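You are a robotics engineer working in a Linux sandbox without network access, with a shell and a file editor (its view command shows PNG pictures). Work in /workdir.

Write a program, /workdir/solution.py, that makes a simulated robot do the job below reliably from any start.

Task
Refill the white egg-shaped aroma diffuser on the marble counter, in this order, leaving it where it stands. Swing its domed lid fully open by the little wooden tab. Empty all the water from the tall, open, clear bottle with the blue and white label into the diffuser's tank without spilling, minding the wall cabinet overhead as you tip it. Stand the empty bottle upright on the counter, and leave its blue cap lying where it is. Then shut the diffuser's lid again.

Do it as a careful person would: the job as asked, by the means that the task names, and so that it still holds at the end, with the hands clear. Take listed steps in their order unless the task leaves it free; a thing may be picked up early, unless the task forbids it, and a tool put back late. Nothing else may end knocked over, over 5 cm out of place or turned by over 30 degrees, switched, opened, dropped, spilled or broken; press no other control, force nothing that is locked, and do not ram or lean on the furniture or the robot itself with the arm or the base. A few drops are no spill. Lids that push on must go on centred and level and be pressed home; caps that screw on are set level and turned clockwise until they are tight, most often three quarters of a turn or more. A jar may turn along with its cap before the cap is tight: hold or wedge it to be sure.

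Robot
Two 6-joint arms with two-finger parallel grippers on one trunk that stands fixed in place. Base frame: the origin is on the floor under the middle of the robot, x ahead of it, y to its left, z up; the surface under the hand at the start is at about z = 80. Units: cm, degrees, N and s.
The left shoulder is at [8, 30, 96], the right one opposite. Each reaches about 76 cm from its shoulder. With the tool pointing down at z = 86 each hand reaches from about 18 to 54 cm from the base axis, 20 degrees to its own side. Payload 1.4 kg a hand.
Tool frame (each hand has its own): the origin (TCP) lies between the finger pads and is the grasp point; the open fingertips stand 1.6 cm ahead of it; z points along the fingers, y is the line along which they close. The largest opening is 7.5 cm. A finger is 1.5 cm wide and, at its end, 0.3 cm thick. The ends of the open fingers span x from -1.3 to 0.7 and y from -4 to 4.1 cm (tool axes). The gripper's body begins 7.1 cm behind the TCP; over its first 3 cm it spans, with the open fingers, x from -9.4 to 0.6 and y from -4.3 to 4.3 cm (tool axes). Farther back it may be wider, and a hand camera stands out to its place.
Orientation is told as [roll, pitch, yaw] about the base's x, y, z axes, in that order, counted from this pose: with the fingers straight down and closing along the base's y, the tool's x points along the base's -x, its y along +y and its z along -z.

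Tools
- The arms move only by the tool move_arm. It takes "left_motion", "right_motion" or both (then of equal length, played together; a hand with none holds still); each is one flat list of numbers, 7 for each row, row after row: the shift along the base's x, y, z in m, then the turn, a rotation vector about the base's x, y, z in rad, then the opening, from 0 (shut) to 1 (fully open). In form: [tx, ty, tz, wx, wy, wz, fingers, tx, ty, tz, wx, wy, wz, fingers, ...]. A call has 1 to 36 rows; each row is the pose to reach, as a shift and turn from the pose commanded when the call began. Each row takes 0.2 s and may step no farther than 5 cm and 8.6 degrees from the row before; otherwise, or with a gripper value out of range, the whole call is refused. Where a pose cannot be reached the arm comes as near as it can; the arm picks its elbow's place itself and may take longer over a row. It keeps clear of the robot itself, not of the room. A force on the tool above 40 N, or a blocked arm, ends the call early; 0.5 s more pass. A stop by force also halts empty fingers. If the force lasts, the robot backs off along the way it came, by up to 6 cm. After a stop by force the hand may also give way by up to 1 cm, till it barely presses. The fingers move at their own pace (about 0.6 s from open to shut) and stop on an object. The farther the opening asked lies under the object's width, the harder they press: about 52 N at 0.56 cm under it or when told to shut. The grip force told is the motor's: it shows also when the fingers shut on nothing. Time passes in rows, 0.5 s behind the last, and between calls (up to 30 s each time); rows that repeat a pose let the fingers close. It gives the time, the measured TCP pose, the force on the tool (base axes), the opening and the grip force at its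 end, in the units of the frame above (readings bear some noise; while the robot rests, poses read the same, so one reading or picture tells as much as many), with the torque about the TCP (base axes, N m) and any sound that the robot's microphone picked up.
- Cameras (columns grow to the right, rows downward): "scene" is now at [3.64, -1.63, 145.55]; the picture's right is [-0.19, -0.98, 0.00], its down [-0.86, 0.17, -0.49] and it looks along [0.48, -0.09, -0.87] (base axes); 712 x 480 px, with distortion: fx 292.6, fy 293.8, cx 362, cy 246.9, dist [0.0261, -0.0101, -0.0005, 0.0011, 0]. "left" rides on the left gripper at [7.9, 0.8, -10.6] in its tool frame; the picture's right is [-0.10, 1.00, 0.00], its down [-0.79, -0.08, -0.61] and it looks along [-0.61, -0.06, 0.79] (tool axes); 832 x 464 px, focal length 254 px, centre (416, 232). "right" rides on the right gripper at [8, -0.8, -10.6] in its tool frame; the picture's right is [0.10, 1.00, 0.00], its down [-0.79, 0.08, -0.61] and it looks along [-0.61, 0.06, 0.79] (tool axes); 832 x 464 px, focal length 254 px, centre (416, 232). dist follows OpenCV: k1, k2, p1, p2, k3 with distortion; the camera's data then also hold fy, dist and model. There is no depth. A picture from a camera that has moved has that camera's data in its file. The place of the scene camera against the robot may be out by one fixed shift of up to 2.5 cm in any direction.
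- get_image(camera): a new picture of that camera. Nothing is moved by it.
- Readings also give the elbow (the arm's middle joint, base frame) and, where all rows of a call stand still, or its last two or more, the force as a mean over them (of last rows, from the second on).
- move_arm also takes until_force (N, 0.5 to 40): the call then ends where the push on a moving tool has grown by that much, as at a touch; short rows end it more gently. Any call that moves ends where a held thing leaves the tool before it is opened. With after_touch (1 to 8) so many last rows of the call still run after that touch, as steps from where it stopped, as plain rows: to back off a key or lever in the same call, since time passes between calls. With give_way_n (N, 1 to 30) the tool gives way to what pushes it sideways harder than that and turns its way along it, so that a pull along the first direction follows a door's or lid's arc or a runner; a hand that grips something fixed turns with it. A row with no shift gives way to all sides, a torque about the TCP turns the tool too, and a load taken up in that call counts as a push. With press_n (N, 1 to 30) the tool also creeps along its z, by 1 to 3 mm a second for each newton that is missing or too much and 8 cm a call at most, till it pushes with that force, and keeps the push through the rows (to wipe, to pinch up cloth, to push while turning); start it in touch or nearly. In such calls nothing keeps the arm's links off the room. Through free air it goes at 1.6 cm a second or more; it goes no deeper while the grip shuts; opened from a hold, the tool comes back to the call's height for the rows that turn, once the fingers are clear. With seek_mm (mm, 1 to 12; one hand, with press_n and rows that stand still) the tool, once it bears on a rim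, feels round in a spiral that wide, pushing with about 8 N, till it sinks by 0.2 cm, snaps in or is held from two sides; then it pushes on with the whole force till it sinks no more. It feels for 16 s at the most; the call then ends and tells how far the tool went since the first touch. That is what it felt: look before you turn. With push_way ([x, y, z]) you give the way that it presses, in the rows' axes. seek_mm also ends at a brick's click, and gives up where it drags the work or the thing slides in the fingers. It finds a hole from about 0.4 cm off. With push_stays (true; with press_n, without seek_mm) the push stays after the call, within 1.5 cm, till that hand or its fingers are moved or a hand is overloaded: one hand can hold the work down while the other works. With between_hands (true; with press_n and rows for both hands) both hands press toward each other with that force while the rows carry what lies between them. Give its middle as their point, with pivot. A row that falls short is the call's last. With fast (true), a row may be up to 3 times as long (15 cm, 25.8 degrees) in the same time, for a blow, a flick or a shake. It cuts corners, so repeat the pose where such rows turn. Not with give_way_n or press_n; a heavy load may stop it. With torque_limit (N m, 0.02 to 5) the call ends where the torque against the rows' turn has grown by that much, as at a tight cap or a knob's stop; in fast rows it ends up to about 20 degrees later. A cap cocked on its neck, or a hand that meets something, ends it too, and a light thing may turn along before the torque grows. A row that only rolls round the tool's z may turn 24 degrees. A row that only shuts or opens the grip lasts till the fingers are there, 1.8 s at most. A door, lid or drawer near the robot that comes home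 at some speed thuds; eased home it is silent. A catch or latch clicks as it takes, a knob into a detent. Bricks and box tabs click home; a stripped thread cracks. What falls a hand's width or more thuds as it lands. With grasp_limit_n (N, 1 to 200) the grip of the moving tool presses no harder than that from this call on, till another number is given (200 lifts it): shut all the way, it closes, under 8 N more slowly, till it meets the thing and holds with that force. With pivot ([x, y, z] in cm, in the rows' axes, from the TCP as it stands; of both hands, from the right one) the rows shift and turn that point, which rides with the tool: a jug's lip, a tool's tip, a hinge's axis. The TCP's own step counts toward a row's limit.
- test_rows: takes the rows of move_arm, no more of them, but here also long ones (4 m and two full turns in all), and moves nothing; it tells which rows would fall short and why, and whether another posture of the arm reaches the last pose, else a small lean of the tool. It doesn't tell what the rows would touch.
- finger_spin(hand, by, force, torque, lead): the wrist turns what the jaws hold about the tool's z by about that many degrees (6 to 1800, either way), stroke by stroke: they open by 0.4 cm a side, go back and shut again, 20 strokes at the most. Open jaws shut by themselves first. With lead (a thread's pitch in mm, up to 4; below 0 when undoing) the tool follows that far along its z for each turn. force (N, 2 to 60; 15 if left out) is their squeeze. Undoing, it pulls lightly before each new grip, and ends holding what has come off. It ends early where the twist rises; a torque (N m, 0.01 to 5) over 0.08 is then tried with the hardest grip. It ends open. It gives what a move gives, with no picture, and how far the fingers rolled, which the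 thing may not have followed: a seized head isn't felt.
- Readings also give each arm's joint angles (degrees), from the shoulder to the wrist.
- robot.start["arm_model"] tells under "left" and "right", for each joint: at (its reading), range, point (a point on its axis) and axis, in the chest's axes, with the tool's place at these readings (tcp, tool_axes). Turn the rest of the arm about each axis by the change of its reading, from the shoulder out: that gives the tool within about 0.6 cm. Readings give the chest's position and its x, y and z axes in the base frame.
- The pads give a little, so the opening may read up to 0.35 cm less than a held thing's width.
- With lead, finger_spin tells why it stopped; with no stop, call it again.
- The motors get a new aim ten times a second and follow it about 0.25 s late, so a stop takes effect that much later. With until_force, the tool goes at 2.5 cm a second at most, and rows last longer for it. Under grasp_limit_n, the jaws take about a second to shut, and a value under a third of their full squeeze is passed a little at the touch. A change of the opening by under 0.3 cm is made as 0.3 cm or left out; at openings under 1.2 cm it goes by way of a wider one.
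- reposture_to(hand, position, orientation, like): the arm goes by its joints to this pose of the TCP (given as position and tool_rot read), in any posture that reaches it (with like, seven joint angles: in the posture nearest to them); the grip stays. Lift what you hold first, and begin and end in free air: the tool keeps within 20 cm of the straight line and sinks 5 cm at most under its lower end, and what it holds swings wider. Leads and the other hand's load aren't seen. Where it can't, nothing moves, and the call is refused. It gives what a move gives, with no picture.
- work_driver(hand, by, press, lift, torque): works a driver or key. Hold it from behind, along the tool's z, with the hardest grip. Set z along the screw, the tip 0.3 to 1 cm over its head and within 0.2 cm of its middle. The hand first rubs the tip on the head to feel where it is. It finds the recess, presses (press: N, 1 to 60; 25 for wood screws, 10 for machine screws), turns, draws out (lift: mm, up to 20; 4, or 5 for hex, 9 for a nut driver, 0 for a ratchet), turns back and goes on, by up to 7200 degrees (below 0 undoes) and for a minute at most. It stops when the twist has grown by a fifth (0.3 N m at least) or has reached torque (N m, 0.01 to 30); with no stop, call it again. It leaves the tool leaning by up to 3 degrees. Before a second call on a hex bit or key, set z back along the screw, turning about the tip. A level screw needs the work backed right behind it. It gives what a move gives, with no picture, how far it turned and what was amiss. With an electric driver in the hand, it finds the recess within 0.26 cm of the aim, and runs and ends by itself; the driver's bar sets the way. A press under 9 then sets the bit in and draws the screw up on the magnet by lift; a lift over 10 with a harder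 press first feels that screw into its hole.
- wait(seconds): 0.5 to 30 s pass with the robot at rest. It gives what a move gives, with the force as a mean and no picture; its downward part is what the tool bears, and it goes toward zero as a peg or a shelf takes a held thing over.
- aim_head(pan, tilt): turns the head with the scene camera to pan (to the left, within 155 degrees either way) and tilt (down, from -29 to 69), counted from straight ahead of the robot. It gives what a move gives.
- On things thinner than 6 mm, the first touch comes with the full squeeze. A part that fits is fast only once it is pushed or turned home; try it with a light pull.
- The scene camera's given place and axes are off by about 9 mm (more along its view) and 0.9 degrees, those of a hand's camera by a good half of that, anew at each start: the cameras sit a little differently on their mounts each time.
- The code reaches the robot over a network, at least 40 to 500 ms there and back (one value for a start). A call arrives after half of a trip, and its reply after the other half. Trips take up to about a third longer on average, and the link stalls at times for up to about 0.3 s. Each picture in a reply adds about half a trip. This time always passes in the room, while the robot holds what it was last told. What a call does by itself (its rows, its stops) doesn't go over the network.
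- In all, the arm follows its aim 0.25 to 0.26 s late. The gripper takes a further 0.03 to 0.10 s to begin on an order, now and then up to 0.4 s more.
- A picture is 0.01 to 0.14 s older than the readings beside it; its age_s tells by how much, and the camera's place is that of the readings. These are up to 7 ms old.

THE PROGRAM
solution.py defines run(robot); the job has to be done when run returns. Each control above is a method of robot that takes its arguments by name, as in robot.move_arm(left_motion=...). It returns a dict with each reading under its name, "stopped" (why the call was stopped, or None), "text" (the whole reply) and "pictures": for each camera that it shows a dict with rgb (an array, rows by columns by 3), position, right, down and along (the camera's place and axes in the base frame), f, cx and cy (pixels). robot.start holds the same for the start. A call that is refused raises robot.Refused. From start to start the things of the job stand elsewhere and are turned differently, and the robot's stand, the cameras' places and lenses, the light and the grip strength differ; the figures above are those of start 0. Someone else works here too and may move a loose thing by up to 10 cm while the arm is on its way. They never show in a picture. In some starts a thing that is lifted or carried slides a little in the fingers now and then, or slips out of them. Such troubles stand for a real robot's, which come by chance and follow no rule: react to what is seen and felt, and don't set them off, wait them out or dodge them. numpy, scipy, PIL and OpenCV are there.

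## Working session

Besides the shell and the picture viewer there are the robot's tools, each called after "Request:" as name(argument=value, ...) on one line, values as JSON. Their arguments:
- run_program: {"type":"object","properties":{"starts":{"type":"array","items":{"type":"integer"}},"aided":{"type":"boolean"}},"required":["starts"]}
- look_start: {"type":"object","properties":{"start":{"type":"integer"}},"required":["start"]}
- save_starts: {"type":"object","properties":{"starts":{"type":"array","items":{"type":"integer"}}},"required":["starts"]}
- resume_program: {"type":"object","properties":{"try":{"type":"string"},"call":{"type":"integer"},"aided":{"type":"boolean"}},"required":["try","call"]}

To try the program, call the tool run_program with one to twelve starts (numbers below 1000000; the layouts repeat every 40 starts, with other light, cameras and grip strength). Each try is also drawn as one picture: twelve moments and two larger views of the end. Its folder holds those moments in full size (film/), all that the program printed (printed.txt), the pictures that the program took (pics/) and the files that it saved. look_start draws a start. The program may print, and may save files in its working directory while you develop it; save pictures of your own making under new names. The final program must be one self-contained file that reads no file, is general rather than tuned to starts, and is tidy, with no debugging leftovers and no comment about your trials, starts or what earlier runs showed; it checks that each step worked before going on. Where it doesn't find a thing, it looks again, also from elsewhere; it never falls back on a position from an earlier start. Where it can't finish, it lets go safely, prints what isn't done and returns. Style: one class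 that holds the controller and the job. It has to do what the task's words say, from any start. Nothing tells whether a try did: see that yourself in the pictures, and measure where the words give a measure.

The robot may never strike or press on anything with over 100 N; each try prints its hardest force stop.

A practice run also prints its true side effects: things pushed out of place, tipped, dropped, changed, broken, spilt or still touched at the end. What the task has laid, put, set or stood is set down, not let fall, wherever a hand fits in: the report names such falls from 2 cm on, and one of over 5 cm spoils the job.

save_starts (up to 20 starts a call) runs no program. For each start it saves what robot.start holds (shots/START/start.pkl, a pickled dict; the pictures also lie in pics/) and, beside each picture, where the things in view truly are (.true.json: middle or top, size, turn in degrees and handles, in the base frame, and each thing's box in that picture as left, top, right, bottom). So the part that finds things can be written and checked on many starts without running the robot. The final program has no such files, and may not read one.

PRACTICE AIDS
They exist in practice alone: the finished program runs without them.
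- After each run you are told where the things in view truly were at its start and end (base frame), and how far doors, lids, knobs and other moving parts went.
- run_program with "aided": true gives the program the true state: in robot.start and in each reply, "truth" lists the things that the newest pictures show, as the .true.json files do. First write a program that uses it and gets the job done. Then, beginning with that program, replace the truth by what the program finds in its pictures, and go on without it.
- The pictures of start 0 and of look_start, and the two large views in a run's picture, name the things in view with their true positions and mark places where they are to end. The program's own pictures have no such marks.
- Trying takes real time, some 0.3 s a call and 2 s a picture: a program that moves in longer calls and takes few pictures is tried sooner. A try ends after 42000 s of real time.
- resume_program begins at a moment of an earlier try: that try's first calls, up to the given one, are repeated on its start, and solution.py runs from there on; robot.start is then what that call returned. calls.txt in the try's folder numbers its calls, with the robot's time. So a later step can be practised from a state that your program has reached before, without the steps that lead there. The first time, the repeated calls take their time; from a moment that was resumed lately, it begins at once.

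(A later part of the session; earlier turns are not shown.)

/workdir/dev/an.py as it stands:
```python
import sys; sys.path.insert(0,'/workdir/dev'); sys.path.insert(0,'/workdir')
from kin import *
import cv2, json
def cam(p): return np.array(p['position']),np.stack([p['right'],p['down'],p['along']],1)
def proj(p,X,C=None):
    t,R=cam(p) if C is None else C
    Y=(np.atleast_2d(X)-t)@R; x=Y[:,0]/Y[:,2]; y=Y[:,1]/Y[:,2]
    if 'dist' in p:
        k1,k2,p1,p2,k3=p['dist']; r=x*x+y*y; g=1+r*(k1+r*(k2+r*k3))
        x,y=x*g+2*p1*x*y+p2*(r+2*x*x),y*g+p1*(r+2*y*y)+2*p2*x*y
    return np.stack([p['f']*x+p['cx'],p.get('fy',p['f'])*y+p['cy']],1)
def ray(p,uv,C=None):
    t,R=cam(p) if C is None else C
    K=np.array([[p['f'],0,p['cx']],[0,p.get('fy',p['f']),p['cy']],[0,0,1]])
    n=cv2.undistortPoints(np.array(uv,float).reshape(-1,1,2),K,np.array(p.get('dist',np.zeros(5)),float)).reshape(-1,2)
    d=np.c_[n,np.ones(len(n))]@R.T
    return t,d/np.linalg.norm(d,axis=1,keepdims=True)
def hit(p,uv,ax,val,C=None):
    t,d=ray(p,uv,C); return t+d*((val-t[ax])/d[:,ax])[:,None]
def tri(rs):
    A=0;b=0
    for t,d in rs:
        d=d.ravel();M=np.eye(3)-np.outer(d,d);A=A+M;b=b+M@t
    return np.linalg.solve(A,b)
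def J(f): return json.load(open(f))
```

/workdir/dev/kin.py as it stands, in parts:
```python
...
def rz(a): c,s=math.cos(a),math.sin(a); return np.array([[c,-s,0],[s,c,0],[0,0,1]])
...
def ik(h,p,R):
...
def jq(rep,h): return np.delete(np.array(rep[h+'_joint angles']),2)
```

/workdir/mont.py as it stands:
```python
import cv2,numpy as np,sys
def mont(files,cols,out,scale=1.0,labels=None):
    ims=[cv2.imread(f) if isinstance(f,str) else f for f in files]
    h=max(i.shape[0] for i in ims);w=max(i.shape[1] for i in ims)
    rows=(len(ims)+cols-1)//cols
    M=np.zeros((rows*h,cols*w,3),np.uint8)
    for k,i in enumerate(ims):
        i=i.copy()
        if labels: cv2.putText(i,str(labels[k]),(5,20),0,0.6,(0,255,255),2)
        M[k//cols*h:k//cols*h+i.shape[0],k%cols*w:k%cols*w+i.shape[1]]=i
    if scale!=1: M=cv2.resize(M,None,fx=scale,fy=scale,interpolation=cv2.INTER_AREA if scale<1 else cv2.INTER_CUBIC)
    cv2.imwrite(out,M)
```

View /workdir/v/m.png

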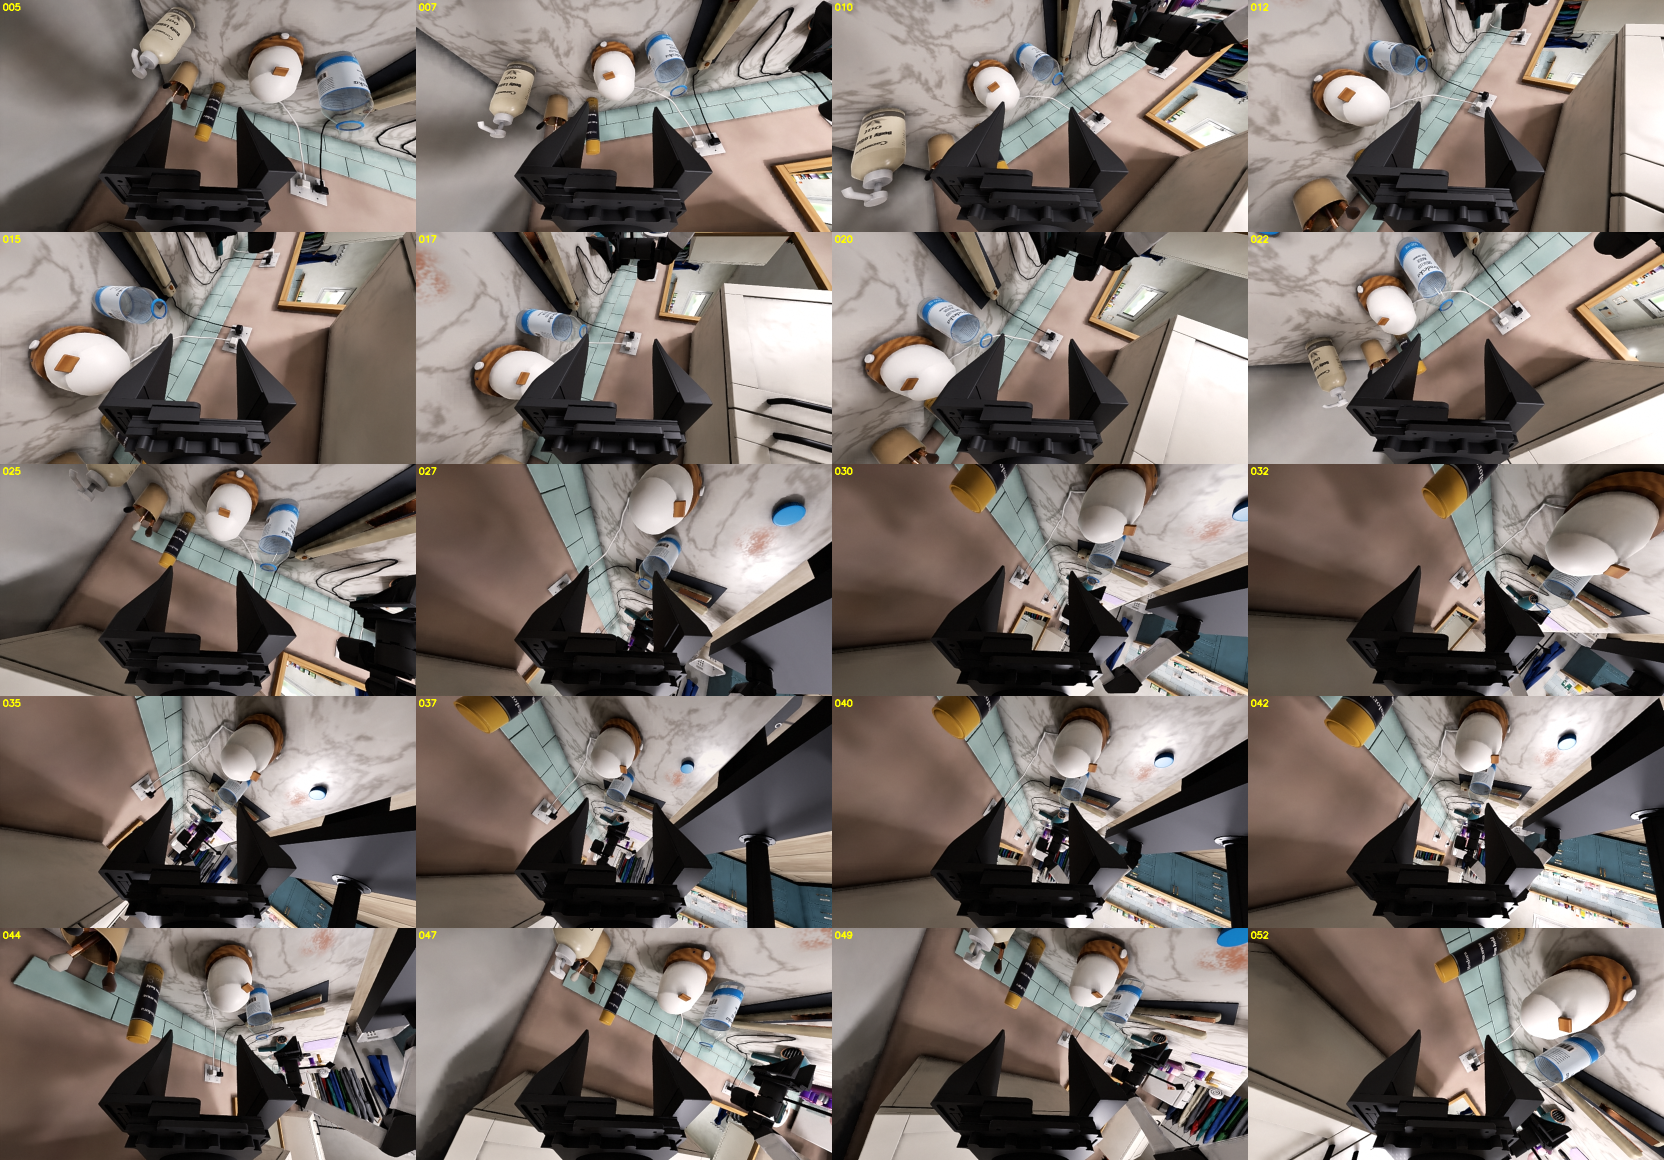

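```bash
cd /workdir
python3 -c "
from mont import *
P='runs/004_start26/pics/'
def c(n,x,y,w=260,h=200,s=3): return cv2.resize(cv2.imread(P+n+'_right.png')[y:y+h,x:x+w],None,fx=s,fy=s,interpolation=cv2.INTER_CUBIC)
mont([c('005',490,60),c('015',40,170),c('032',572,0),c('052',572,50),c('047',520,20),c('020',50,110)],2,'v/m.png')
"
```

```text
(no output)
```

View /workdir/v/m.png

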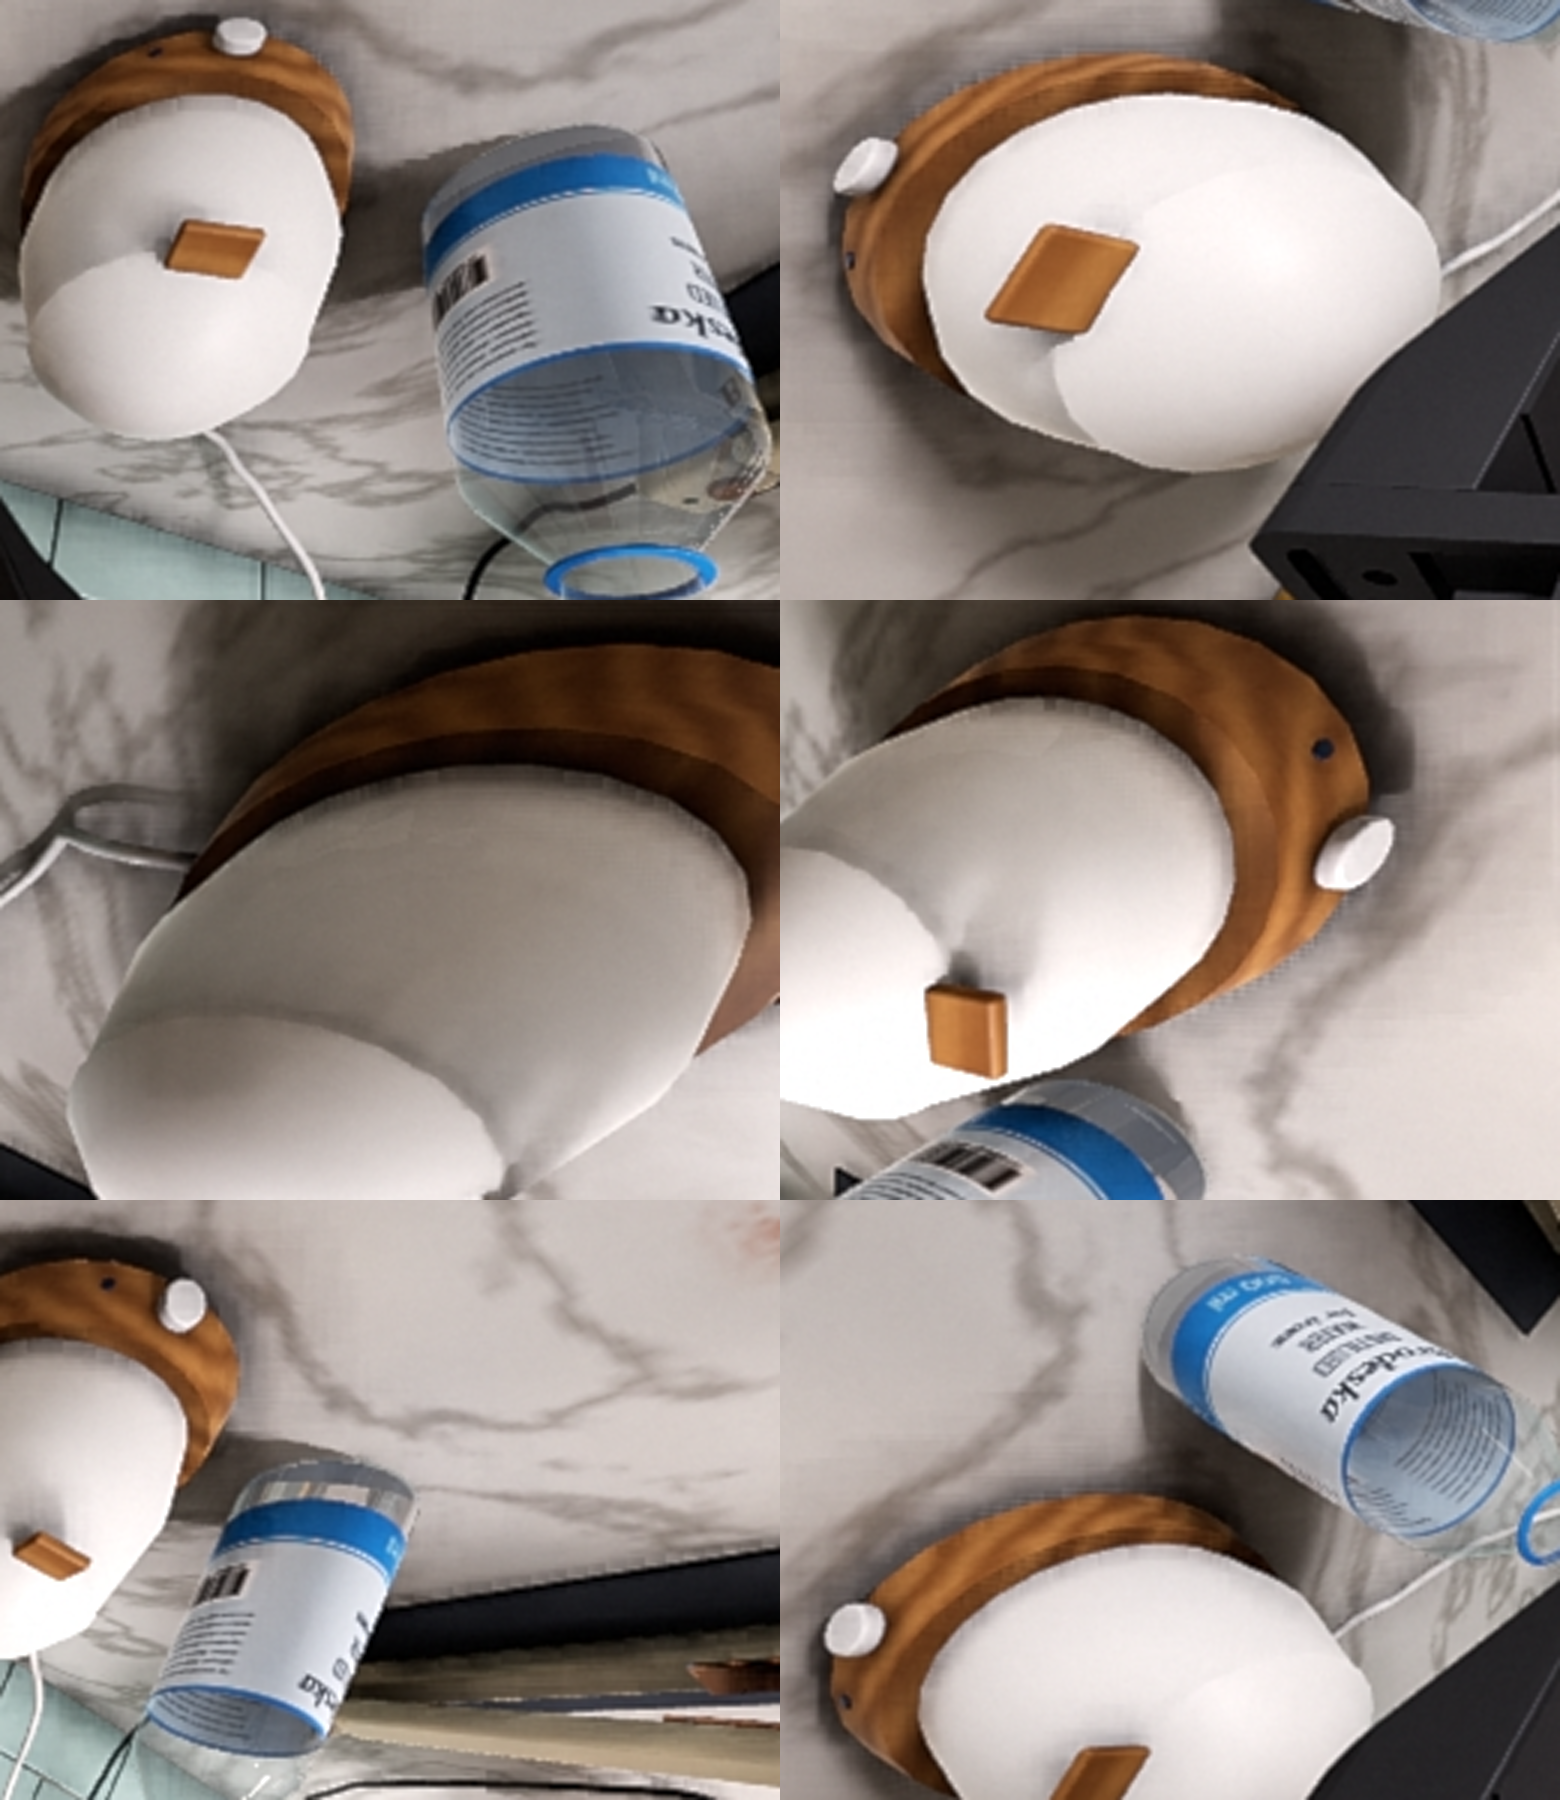

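```bash
cd /workdir; cat > dev/trk.py <<'E'
from an import *
from scipy.ndimage import map_coordinates
from scipy.optimize import least_squares
SH=dict(b0r=6.2,b1r=6.2,b1z=2.6,b2r=5.6,b2z=3.4, e0r=5.4,e1r=5.5,e2r=5.3,e3r=4.7,d1r=4.3,d2r=3.2,d3r=1.7,top=15.2,
        t0=4.6,t1=6.2,tw=1.1,tz=11.5,th=.25, br=3.35,z0=2.,z1=4.,z2=11.5,rr=1.6,rz=16.8)
def ring(r,z,n=32):
    a=np.arange(n)*2*np.pi/n; return np.c_[r*np.cos(a),r*np.sin(a),np.full(n,z)]
def parts(s):
    base=np.vstack([ring(s['b0r'],0),ring(s['b1r'],s['b1z']),ring(s['b2r'],s['b2z'])])
    h=s['top']-11
    egg=np.vstack([ring(s['e0r'],s['b2z']),ring(s['e1r'],5.5),ring(s['e2r'],8.3),ring(s['e3r'],11),ring(s['d1r'],11+.4*h),ring(s['d2r'],11+.72*h),ring(s['d3r'],11+.92*h),ring(.3,s['top'])])
    tab=np.array([[x,y,s['tz']+z] for x in(s['t0'],s['t1']) for y in(-s['tw'],s['tw']) for z in(-s['th'],s['th'])])
    return base,egg,tab
def chans(p):
    im=cv2.GaussianBlur(p['rgb'].astype(np.float32),(0,0),.7)
    p['c']=np.log((im[...,0]+12)/(im[...,2]+12)); p['l']=np.log(im.mean(2)+12); p['g']=np.log((im[...,1]+12)/(im[...,0]+12))
    p['dark']=cv2.dilate(((im.max(2)<75)&(np.abs(p['c']-np.median(p['c']))<.45)).astype(np.uint8),np.ones((5,5)))
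def outline(p,C,V,sp=5):
    "control points as (i,j,t) on hull edges"
    Y=(V-C[0])@C[1]
    if Y[:,2].min()<1.5: return np.zeros(0,int),np.zeros(0,int),np.zeros(0),None
    u=proj(p,V,C).astype(np.float32); i=cv2.convexHull(u,returnPoints=False).ravel(); j=np.roll(i,-1)
    ln=np.linalg.norm(u[j]-u[i],axis=1); cs=np.r_[0,np.cumsum(ln)]; n=min(int(cs[-1]/sp),150)
    s=(np.arange(n)+.5)*cs[-1]/n; k=np.searchsorted(cs,s)-1
    return i[k],j[k],(s-cs[k])/ln[k],u[i]
def inside(h,u):
    if h is None: return np.full(len(u),-99.)
    return np.array([cv2.pointPolygonTest(h,(float(a),float(b)),True) for a,b in u])
def world(s,W):
    b,e,t=[V@rz(W['yaw']).T+W['D'] for V in parts(s)]
    B=W['B']; n=48
    return np.vstack([b,e,t,ring(s['br'],s['z0'],n)+B,ring(s['br'],s['z1'],n)+B,ring(s['br'],s['z2'],n)+B,ring(s['rr'],s['rz'],n)+B,
       np.c_[np.full(n,W['wall']),np.linspace(W['y0'],W['y0']+90,n),np.full(n,W['tile'])]])
def controls(p,C,s,W):
    "returns i,j,t,kind. kinds: 0 chroma falls along n, 1 rises, 2 blue ridge, 3 luma any, 4 tile"
    V=world(s,W); o=np.cumsum([0,96,256,8,48,48,48,48,48]); out=[]
    H=[outline(p,C,V[o[k]:o[k+1]],5 if k<2 else 3) for k in range(3)]
    lab=outline(p,C,V[o[3]:o[6]])
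    pt=lambda i,j,t: V[i]*(1-t[:,None])+V[j]*t[:,None]
    near=np.linalg.norm(C[0][:2]-W['B'][:2])<np.linalg.norm(C[0][:2]-W['D'][:2])
    bh=outline(p,C,V[o[3]:o[7]])[3]
    for k in range(3):
        i,j,t,_=H[k]
        if not len(i): continue
        i=i+o[k];j=j+o[k];u=proj(p,pt(i,j,t),C); ok=np.ones(len(i),bool)
        if near: ok&=inside(bh,u)<-3
        if k==0: ok&=inside(H[1][3],u)<-4; kind=np.zeros(len(i),int)
        if k==1:
            d=inside(H[0][3],u); kind=np.where(d>0,1,3); ok&=(np.abs(d)>3)&(inside(H[2][3],u)<-4)
        if k==2:
            kind=np.zeros(len(i),int); X=pt(i,j,t); ok&=inside(H[0][3],u)*0+1>0
            ok&=(inside(H[1][3],u)<-1)|(np.einsum('ij,ij->i',(X-W['D']-[0,0,9]),C[0]-X)>0)
        out.append((i[ok],j[ok],t[ok],kind[ok],np.full(ok.sum(),k)))
    for k,kd in ((3,0),(4,1),(5,2),(6,2),(7,4)):
        i=np.arange(48 if k<7 else 47)+o[k]; j=(i+1-o[k])%48+o[k]; t=np.full(len(i),.5); X=pt(i,j,t)
        ok=((X-C[0])@C[1])[:,2]>2; u=proj(p,X,C)
        nr=X-W['B']; nr[:,2]=0; v=C[0]-X; f=np.einsum('ij,ij->i',nr,v)/np.linalg.norm(nr,axis=1)/np.linalg.norm(v,axis=1)
        if k<5: ok&=f>.2
        if not near or k==7: ok&=(inside(H[1][3],u)<-3)&(inside(H[0][3],u)<-3)
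        out.append((i[ok],j[ok],t[ok],np.full(ok.sum(),kd),np.full(ok.sum(),k)))
    return [np.concatenate(x) for x in zip(*out)]
def locate(p,C,V,i,j,t):
    X=V[i]*(1-t[:,None])+V[j]*t[:,None]; u=proj(p,X,C); d=proj(p,X+.01*(V[j]-V[i]),C)-u
    d/=np.linalg.norm(d,axis=1,keepdims=True)+1e-12
    return u,np.c_[d[:,1],-d[:,0]]
def response(p,u,n,kind,offs):
    P=u[:,None]+n[:,None]*offs[None,:,None]
    def S(ch,d): return map_coordinates(p[ch],[P[...,1]+d*n[:,None,1],P[...,0]+d*n[:,None,0]],order=1,mode='nearest')
    a,b=S('c',-1.2),S('c',1.2); k=kind[:,None]
    r=np.where(k==0,a-b,b-a); r=np.where(k==2,(S('c',-3)+S('c',3))/2-S('c',0),r)
    r=np.where(k==3,2*np.abs(S('l',-1)-S('l',1))+np.abs(a-b),r); r=np.where(k==4,3*np.abs(S('g',-1.2)-S('g',1.2)),r)
    h,w=p['c'].shape; ok=(P[...,0]>3)&(P[...,0]<w-4)&(P[...,1]>3)&(P[...,1]<h-4)&(S('dark',0)==0)
    return r*ok
def measure(p,C,s,W,rng):
    i,j,t,kind,part=controls(p,C,s,W); V=world(s,W); u,n=locate(p,C,V,i,j,t)
    offs=np.arange(-rng,rng+.01,.5); r=response(p,u,n,kind,offs); k=np.argmax(r*(1-.3*(offs/rng)**2),1); ar=np.arange(len(k))
    ok=(r[ar,k]>.12)&(k>0)&(k<len(offs)-1); k=np.clip(k,1,len(offs)-2)
    a,b,c=r[ar,k-1],r[ar,k],r[ar,k+1]; ok&=(a>0)&(c>0); d=offs[k]+.5*np.clip(.5*(a-c)/(a-2*b+c-1e-9),-1,1)
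    return dict(i=i[ok],j=j[ok],t=t[ok],n=n[ok],m=(u+n*d[:,None])[ok],part=part[ok],kind=kind[ok],w=np.where(kind==3,.5,1)[ok],tot=len(i))
def moved(C,x): return C[0]+x[:3],Rot.from_rotvec(x[3:6]).as_matrix()@C[1]
def resid(p,C,V,M):
    X=V[M['i']]*(1-M['t'][:,None])+V[M['j']]*M['t'][:,None]
    return ((proj(p,X,C)-M['m'])*M['n']).sum(1)*M['w']
def coarse(p,C,s,W):
    i,j,t,kind,part=controls(p,C,s,W); V=world(s,W); ok=kind<3; i,j,t,kind=i[ok],j[ok],t[ok],kind[ok]
    c=cv2.GaussianBlur(p['c'],(0,0),2.5); gx=cv2.Sobel(c,-1,1,0)/8*6; gy=cv2.Sobel(c,-1,0,1)/8*6; rd=cv2.GaussianBlur(p['c'],(0,0),6)-c
    h,w=c.shape; best=(-1,None); X=V[i]*(1-t[:,None])+V[j]*t[:,None]; u,n=locate(p,C,V,i,j,t); sg=np.where(kind==0,-1,1)
    for a in np.radians(np.arange(-9,9.1,.75)):
      for b in np.radians(np.arange(-9,9.1,.75)):
        for cc in np.radians([-4,-2,0,2,4]):
          C2=(C[0],C[1]@Rot.from_rotvec([a,b,cc]).as_matrix()); v=np.round(proj(p,X,C2)).astype(int); ins=(v[:,0]>=0)&(v[:,0]<w)&(v[:,1]>=0)&(v[:,1]<h); x=np.clip(v[:,0],0,w-1);y=np.clip(v[:,1],0,h-1)
          r=np.where(kind==2,2*rd[y,x],sg*(gx[y,x]*n[:,0]+gy[y,x]*n[:,1])); sc=(np.clip(r,-.1,.4)*ins).sum()
          if sc>best[0]: best=(sc,C2)
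    return best[1]
def track(p,C,s,W,rngs=(10,8,6,4,3)):
    V=world(s,W); C0=cam(p)
    for rg in rngs:
        M=measure(p,C,s,W,rg)
        x=least_squares(lambda x:np.r_[resid(p,moved(C,x),V,M),(C[0]+x[:3]-C0[0])/1.,x[3:]*10],np.zeros(6),loss='cauchy',f_scale=rg/3,x_scale=[1,1,1,.03,.03,.03]).x
        C=moved(C,x)
    return C,M
def draw(p,C,s,W,M=None,sc=1):
    im=cv2.resize(p['rgb'][...,::-1].copy(),None,fx=sc,fy=sc,interpolation=cv2.INTER_CUBIC); i,j,t,kind,part=controls(p,C,s,W); u,n=locate(p,C,world(s,W),i,j,t)
    for a in u[np.abs(u).max(1)<2000]: cv2.circle(im,tuple(((a+.5)*sc-.5).round().astype(int)),1,(0,0,255),-1)
    if M:
        for a in M['m']: cv2.circle(im,tuple(((a+.5)*sc-.5).round().astype(int)),1,(0,255,0),-1)
    return im
def load(run,dx,dy):
    L=pickle.load(open(run+'/log.pkl','rb')); out=[]; T={}
    for tag,rep,cmd in L:
        for t in rep.get('truth',[]): T.setdefault(t['name'],t)
    l=T['aroma diffuser lid']; h=np.array(l['handles'][0])-l['pivot']
    W=dict(D=np.r_[T['aroma diffuser']['centre'][:2],80],B=np.r_[T['distilled water bottle']['centre'][:2],80],yaw=math.radians(T['aroma diffuser']['yaw']-90),wall=79.3+dx,tile=95.,y0=-45+dy)
    for tag,rep,cmd in L:
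        if tag=='move': last=rep
        if tag=='pic' and 'right' in rep['pictures']:
            p=dict(rep['pictures']['right']); p['q']=jq(last,'right'); p['qc']=ik('right',*cmd['right']); p['last']=last; chans(p); out.append(p)
    return out,W
E
cat > dev/t1.py <<'E'
from trk import *
from mont import mont
P,W=load('runs/004_start2',0,0); ims=[]
for p in P[:16]:
    C=coarse(p,cam(p),SH,W); C,M=track(p,C,SH,W); ims.append(draw(p,C,SH,W))
    print(np.round(C[0]-p['position'],1),np.degrees(Rot.from_matrix(C[1]@cam(p)[1].T).as_rotvec()).round(1),len(M['i']),M['tot'],np.median(np.abs(resid(p,C,world(SH,W),M))).round(2))
mont(ims[::3],2,'v/m.png')
E
time PYTHONPATH=dev python3 dev/t1.py
```

```text
Traceback (most recent call last):
  File "/workdir/dev/t1.py", line 1, in <module>
    from trk import *
  File "/workdir/dev/trk.py", line 1, in <module>
    from an import *
  File "/workdir/dev/an.py", line 3, in <module>
    import cv2, json
ModuleNotFoundError: No module named 'cv2'

real	0m0.619s
user	0m0.663s
sys	0m0.063s
```

View /workdir/v/m.png

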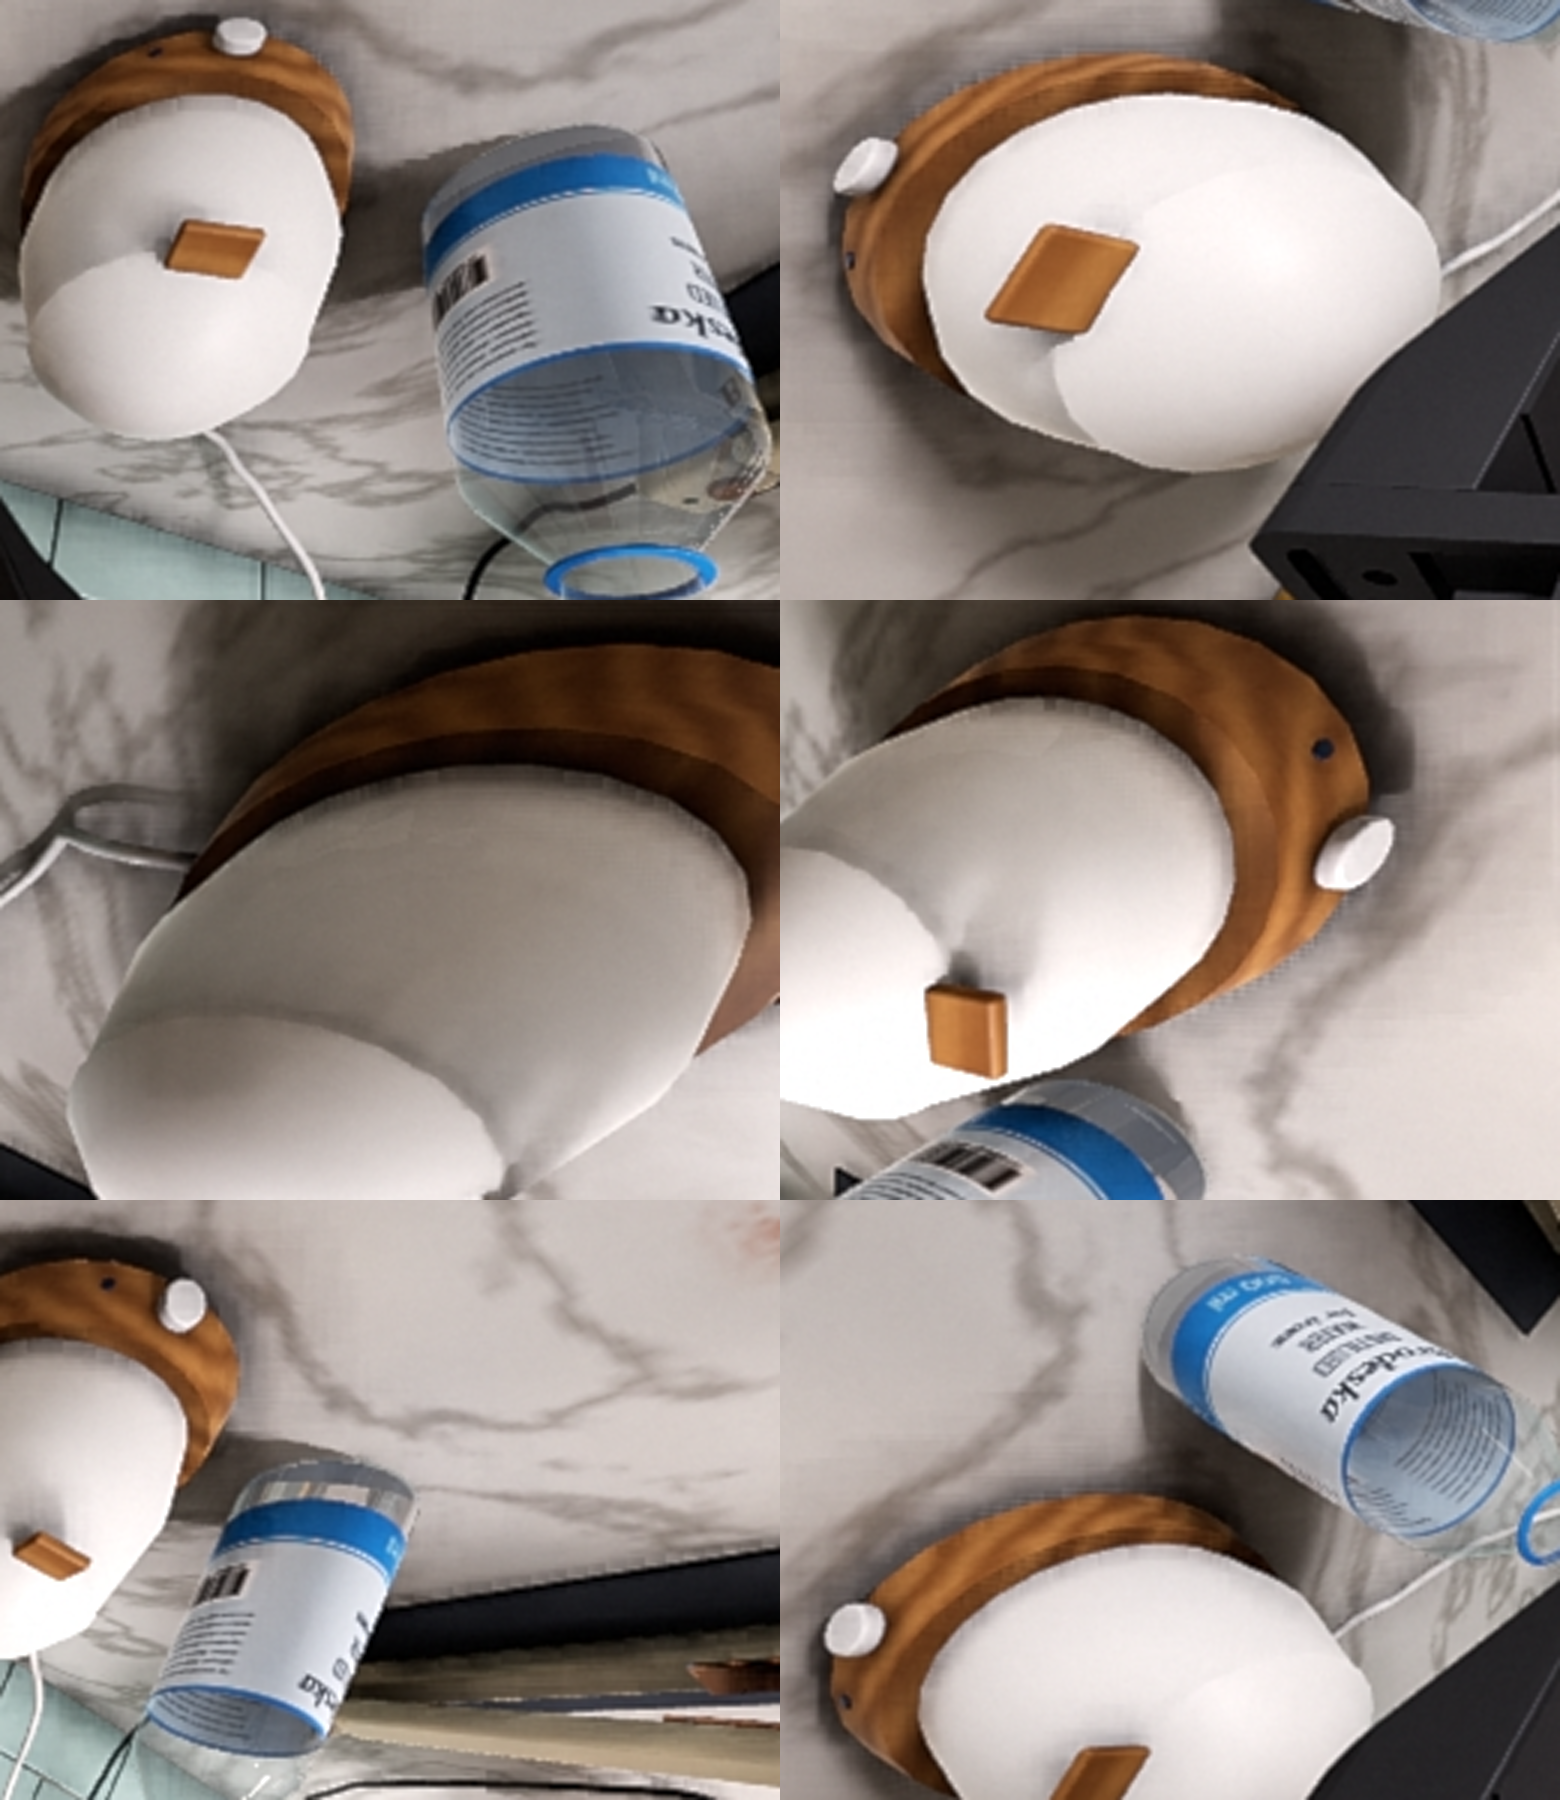

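```bash
cd /workdir; time python3 dev/t1.py
```

```text
[ 1.  -0.2  0.2] [-3.1  3.8  0.5] 148 251 0.43
[ 1.1  0.1 -0.5] [-4.8  1.2  0.3] 121 249 0.53
[ 1.5 -0.1 -0.2] [-4.5  1.6  0.6] 115 243 0.52
[ 1.4 -0.1  0.6] [-5.1  1.2  0.4] 154 243 0.39
[ 1.3 -0.3  0.8] [-4.8  2.   1.4] 139 241 0.41
[ 0.9  0.3 -0.3] [-4.3  2.5  0.2] 173 281 0.77
[ 1.1  0.2 -0.6] [-3.5  2.8  0.7] 174 299 0.91
[ 1.2  0.1 -0.5] [-3.8  1.9  1.5] 165 294 0.48
[ 1.   0.4 -0.8] [-3.1  2.5  1.5] 168 304 0.53
[ 1.   0.6 -0.9] [-1.9  3.   1.4] 161 277 0.37
[-0.   1.  -1.2] [-2.6  2.2 -0.7] 126 297 0.56
[ 0.2  1.2 -1.1] [-2.6  2.6 -0.3] 138 298 0.46
[ 0.1  1.2 -0.8] [-2.6  2.6  0.2] 143 308 0.44
[ 0.4  0.6 -1.1] [-3.3  1.8  1. ] 97 218 0.4
[ 0.5  0.4 -0.5] [-3.3  2.8  0.3] 157 305 0.55
[ 2.   0.1 -0.7] [-1.4  3.6  3.2] 160 261 0.4
real	0m5.648s
user	0m5.396s
sys	0m0.313s
```

View /workdir/v/m.png

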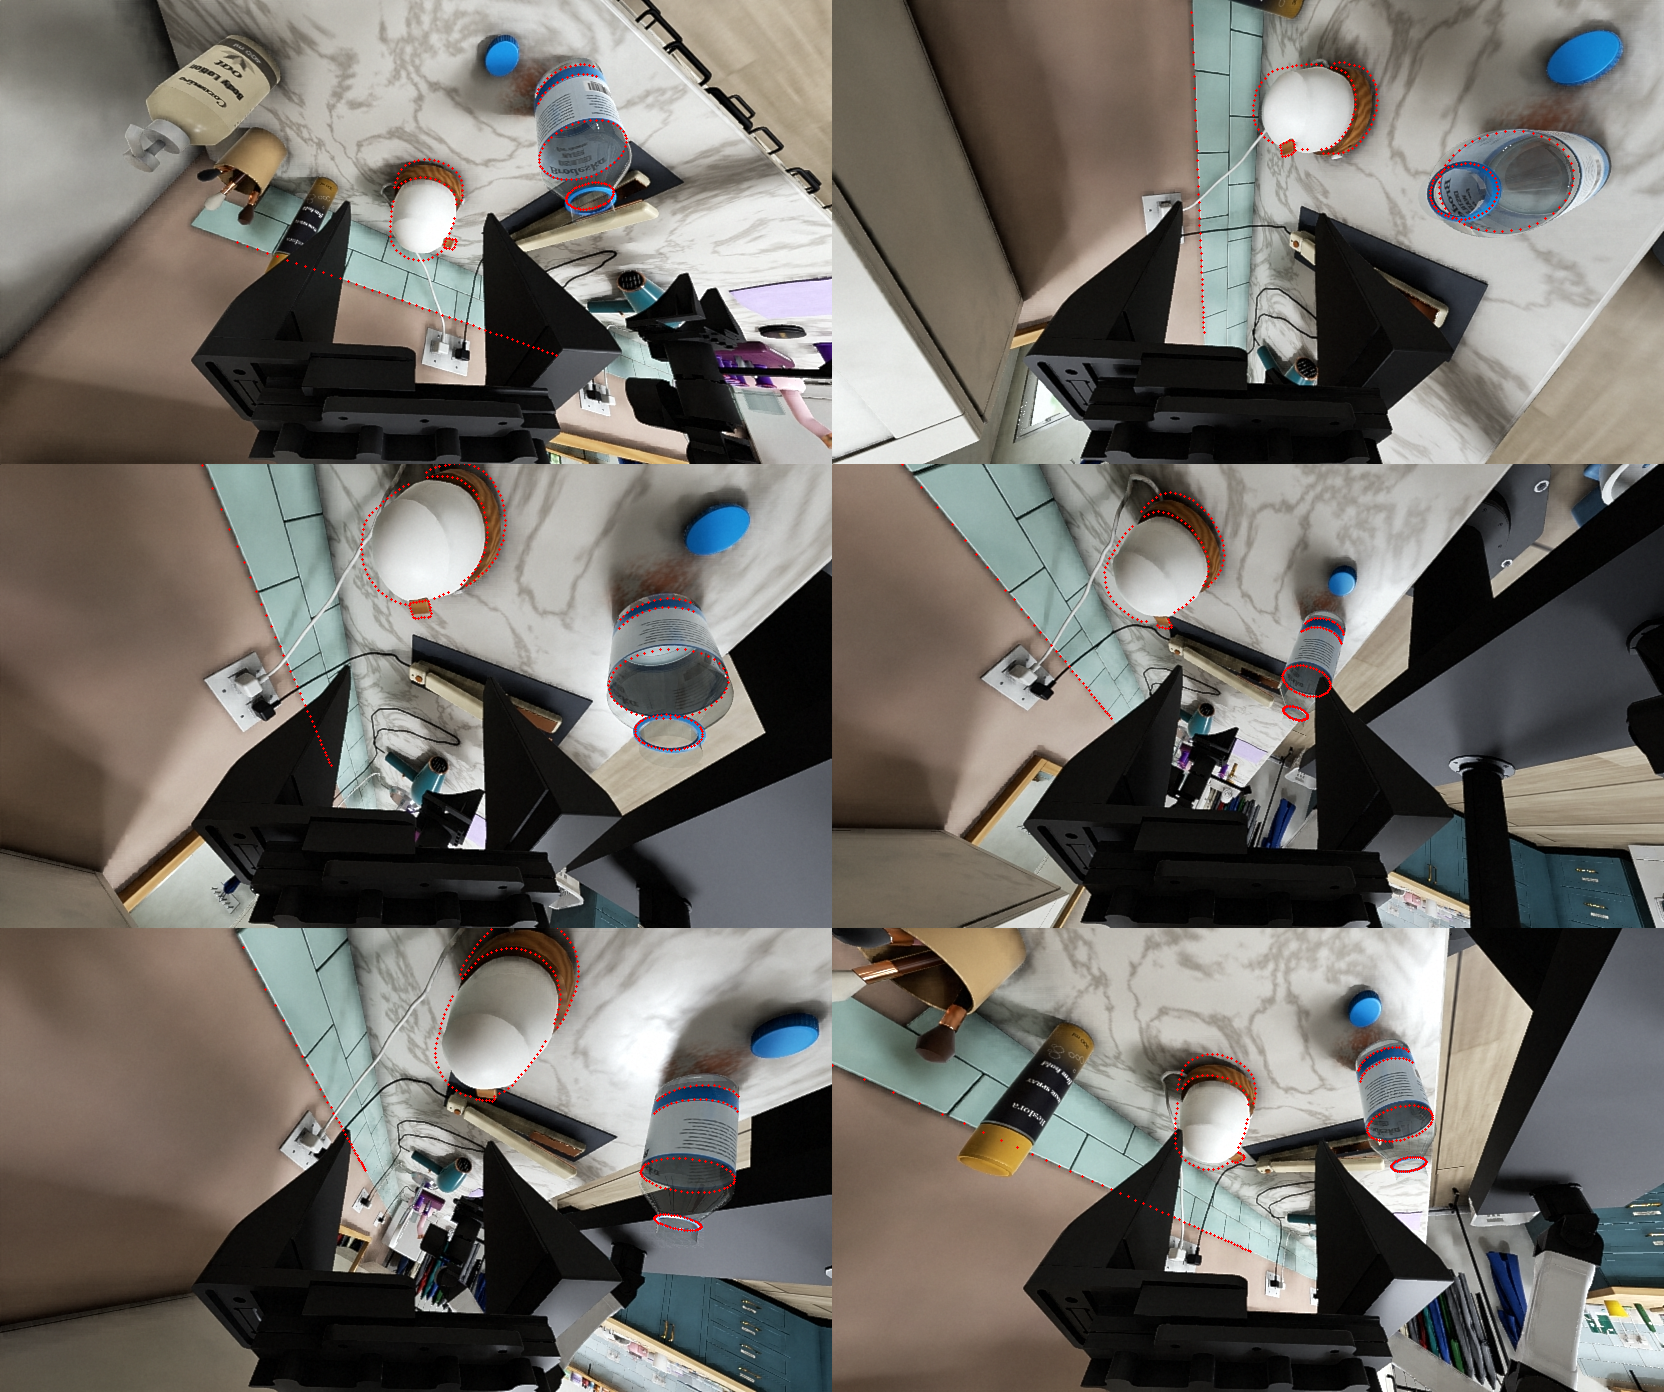

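```bash
cd /workdir; cat > dev/t2.py <<'E'
from trk import *
from mont import mont
np.set_printoptions(precision=2,suppress=True,linewidth=150)
data=[]
for run,dx,dy in (('runs/004_start2',0,0),('runs/004_start26',-5,5),('runs/004_start30',0,0)):
    P,W=load(run,dx,dy)
    for p in P:
        C=coarse(p,cam(p),SH,W); C,M=track(p,C,SH,W); data.append([p,W,C,run,dx])
s=dict(SH); s.update(wall=79.3,tile=95.); keys=list(s); s0=np.array([s[k] for k in keys])
def Vof(s,W,dx): return world(s,dict(W,wall=s['wall']+dx,tile=s['tile']))
for it,rg in enumerate([10,10,8,8,6,6,4,4,3,3,3,3]):
    H=np.eye(len(keys))/1.**2; g=(np.array([s[k] for k in keys])-s0)/1.**2; keep=[]; tot=[]
    Vc={}
    for d in data:
        p,W,C,run,dx=d; W.update(wall=s['wall']+dx,tile=s['tile'])
        if run not in Vc: Vc[run]=[Vof(s,W,dx)]+[Vof(dict(s,**{k:s[k]+.01}),W,dx) for k in keys]
        V=Vc[run]; M=measure(p,C,s,W,rg); r=resid(p,C,V[0],M)
        Js=np.array([(resid(p,C,v,M)-r)/.01 for v in V[1:]]).T
        Jc=np.array([(resid(p,moved(C,e*1e-4),V[0],M)-r)/1e-4 for e in np.eye(6)]).T
        w=1/(1+(r/(rg/4))**2); A=Jc.T@(Jc*w[:,None])+np.diag([1,1,1,100,100,100]); Bm=Jc.T@(Js*w[:,None]); b=Jc.T@(w*r)
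        Ai=np.linalg.inv(A); H+=Js.T@(Js*w[:,None])-Bm.T@Ai@Bm; g+=Js.T@(w*r)-Bm.T@Ai@b; keep.append((Ai,Bm,b)); tot.append((np.median(np.abs(r)),len(r)/M['tot']))
    ds=-np.linalg.solve(H,g)
    for k,x in zip(keys,ds): s[k]+=x
    for d,(Ai,Bm,b) in zip(data,keep): d[2]=moved(d[2],-Ai@(b+Bm@ds)); d[0]['cov']=Ai
    print(it,np.mean(tot,0))
print({k:round(float(v),2) for k,v in s.items()}); print(np.array(tot).T)
pickle.dump((s,[(d[3],d[0]['q'],d[0]['qc'],cam(d[0]),d[2],d[0]['cov']) for d in data]),open('dev/cal.pkl','wb'))
ims=[]
for k in (5,10,24,26,33,41):
    p,W,C,_,_=data[k]; im=draw(p,C,s,W,sc=2); u=proj(p,(W['D']+W['B'])/2+[0,0,8],C)[0]*2; x=int(np.clip(u[0]-400,0,864));y=int(np.clip(u[1]-250,0,428)); ims.append(im[y:y+500,x:x+800])
mont(ims,2,'v/m.png')
E
time python3 dev/t2.py
```

```text
0 [0.89 0.67]
1 [0.53 0.69]
2 [0.43 0.69]
3 [0.4  0.69]
4 [0.37 0.67]
5 [0.32 0.67]
6 [0.28 0.65]
7 [0.28 0.65]
8 [0.26 0.63]
9 [0.25 0.64]
10 [0.24 0.64]
11 [0.23 0.64]
{'b0r': 6.09, 'b1r': 5.88, 'b1z': 2.31, 'b2r': 5.6, 'b2z': 2.35, 'e0r': 5.29, 'e1r': 5.58, 'e2r': 5.3, 'e3r': 4.27, 'd1r': 3.96, 'd2r': 3.24, 'd3r': 2.16, 'top': 14.2, 't0': 4.14, 't1': 5.73, 'tw': 1.11, 'tz': 10.2, 'th': 0.16, 'br': 3.39, 'z0': 1.19, 'z1': 2.82, 'z2': 10.15, 'rr': 1.51, 'rz': 16.01, 'wall': 79.98, 'tile': 93.79}
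[[0.23 0.21 0.19 0.24 0.28 0.27 0.27 0.19 0.18 0.19 0.35 0.37 0.41 0.24 0.27 0.18 0.2  0.15 0.21 0.25 0.27 0.35 0.14 0.15 0.21 0.2  0.22 0.19 0.18
  0.17 0.21 0.16 0.29 0.43 0.46 0.36 0.33 0.24 0.25 0.27 0.26 0.35 0.15 0.58 0.19 0.15 0.16 0.18 0.13 0.18 0.2  0.18 0.22 0.29 0.2  0.15 0.2  0.16
  0.17 0.18 0.19 0.26 0.15 0.19 0.14 0.21]
 [0.67 0.55 0.49 0.7  0.63 0.67 0.65 0.6  0.59 0.61 0.43 0.52 0.53 0.5  0.6  0.64 0.54 0.72 0.72 0.72 0.64 0.43 0.74 0.8  0.73 0.68 0.71 0.66 0.75
  0.82 0.77 0.53 0.48 0.43 0.51 0.56 0.43 0.65 0.67 0.72 0.74 0.59 0.44 0.37 0.78 0.79 0.71 0.69 0.74 0.74 0.64 0.68 0.62 0.45 0.56 0.74 0.76 0.83
  0.85 0.73 0.61 0.62 0.74 0.53 0.82 0.71]]
real	0m26.038s
user	0m25.622s
sys	0m0.539s
```

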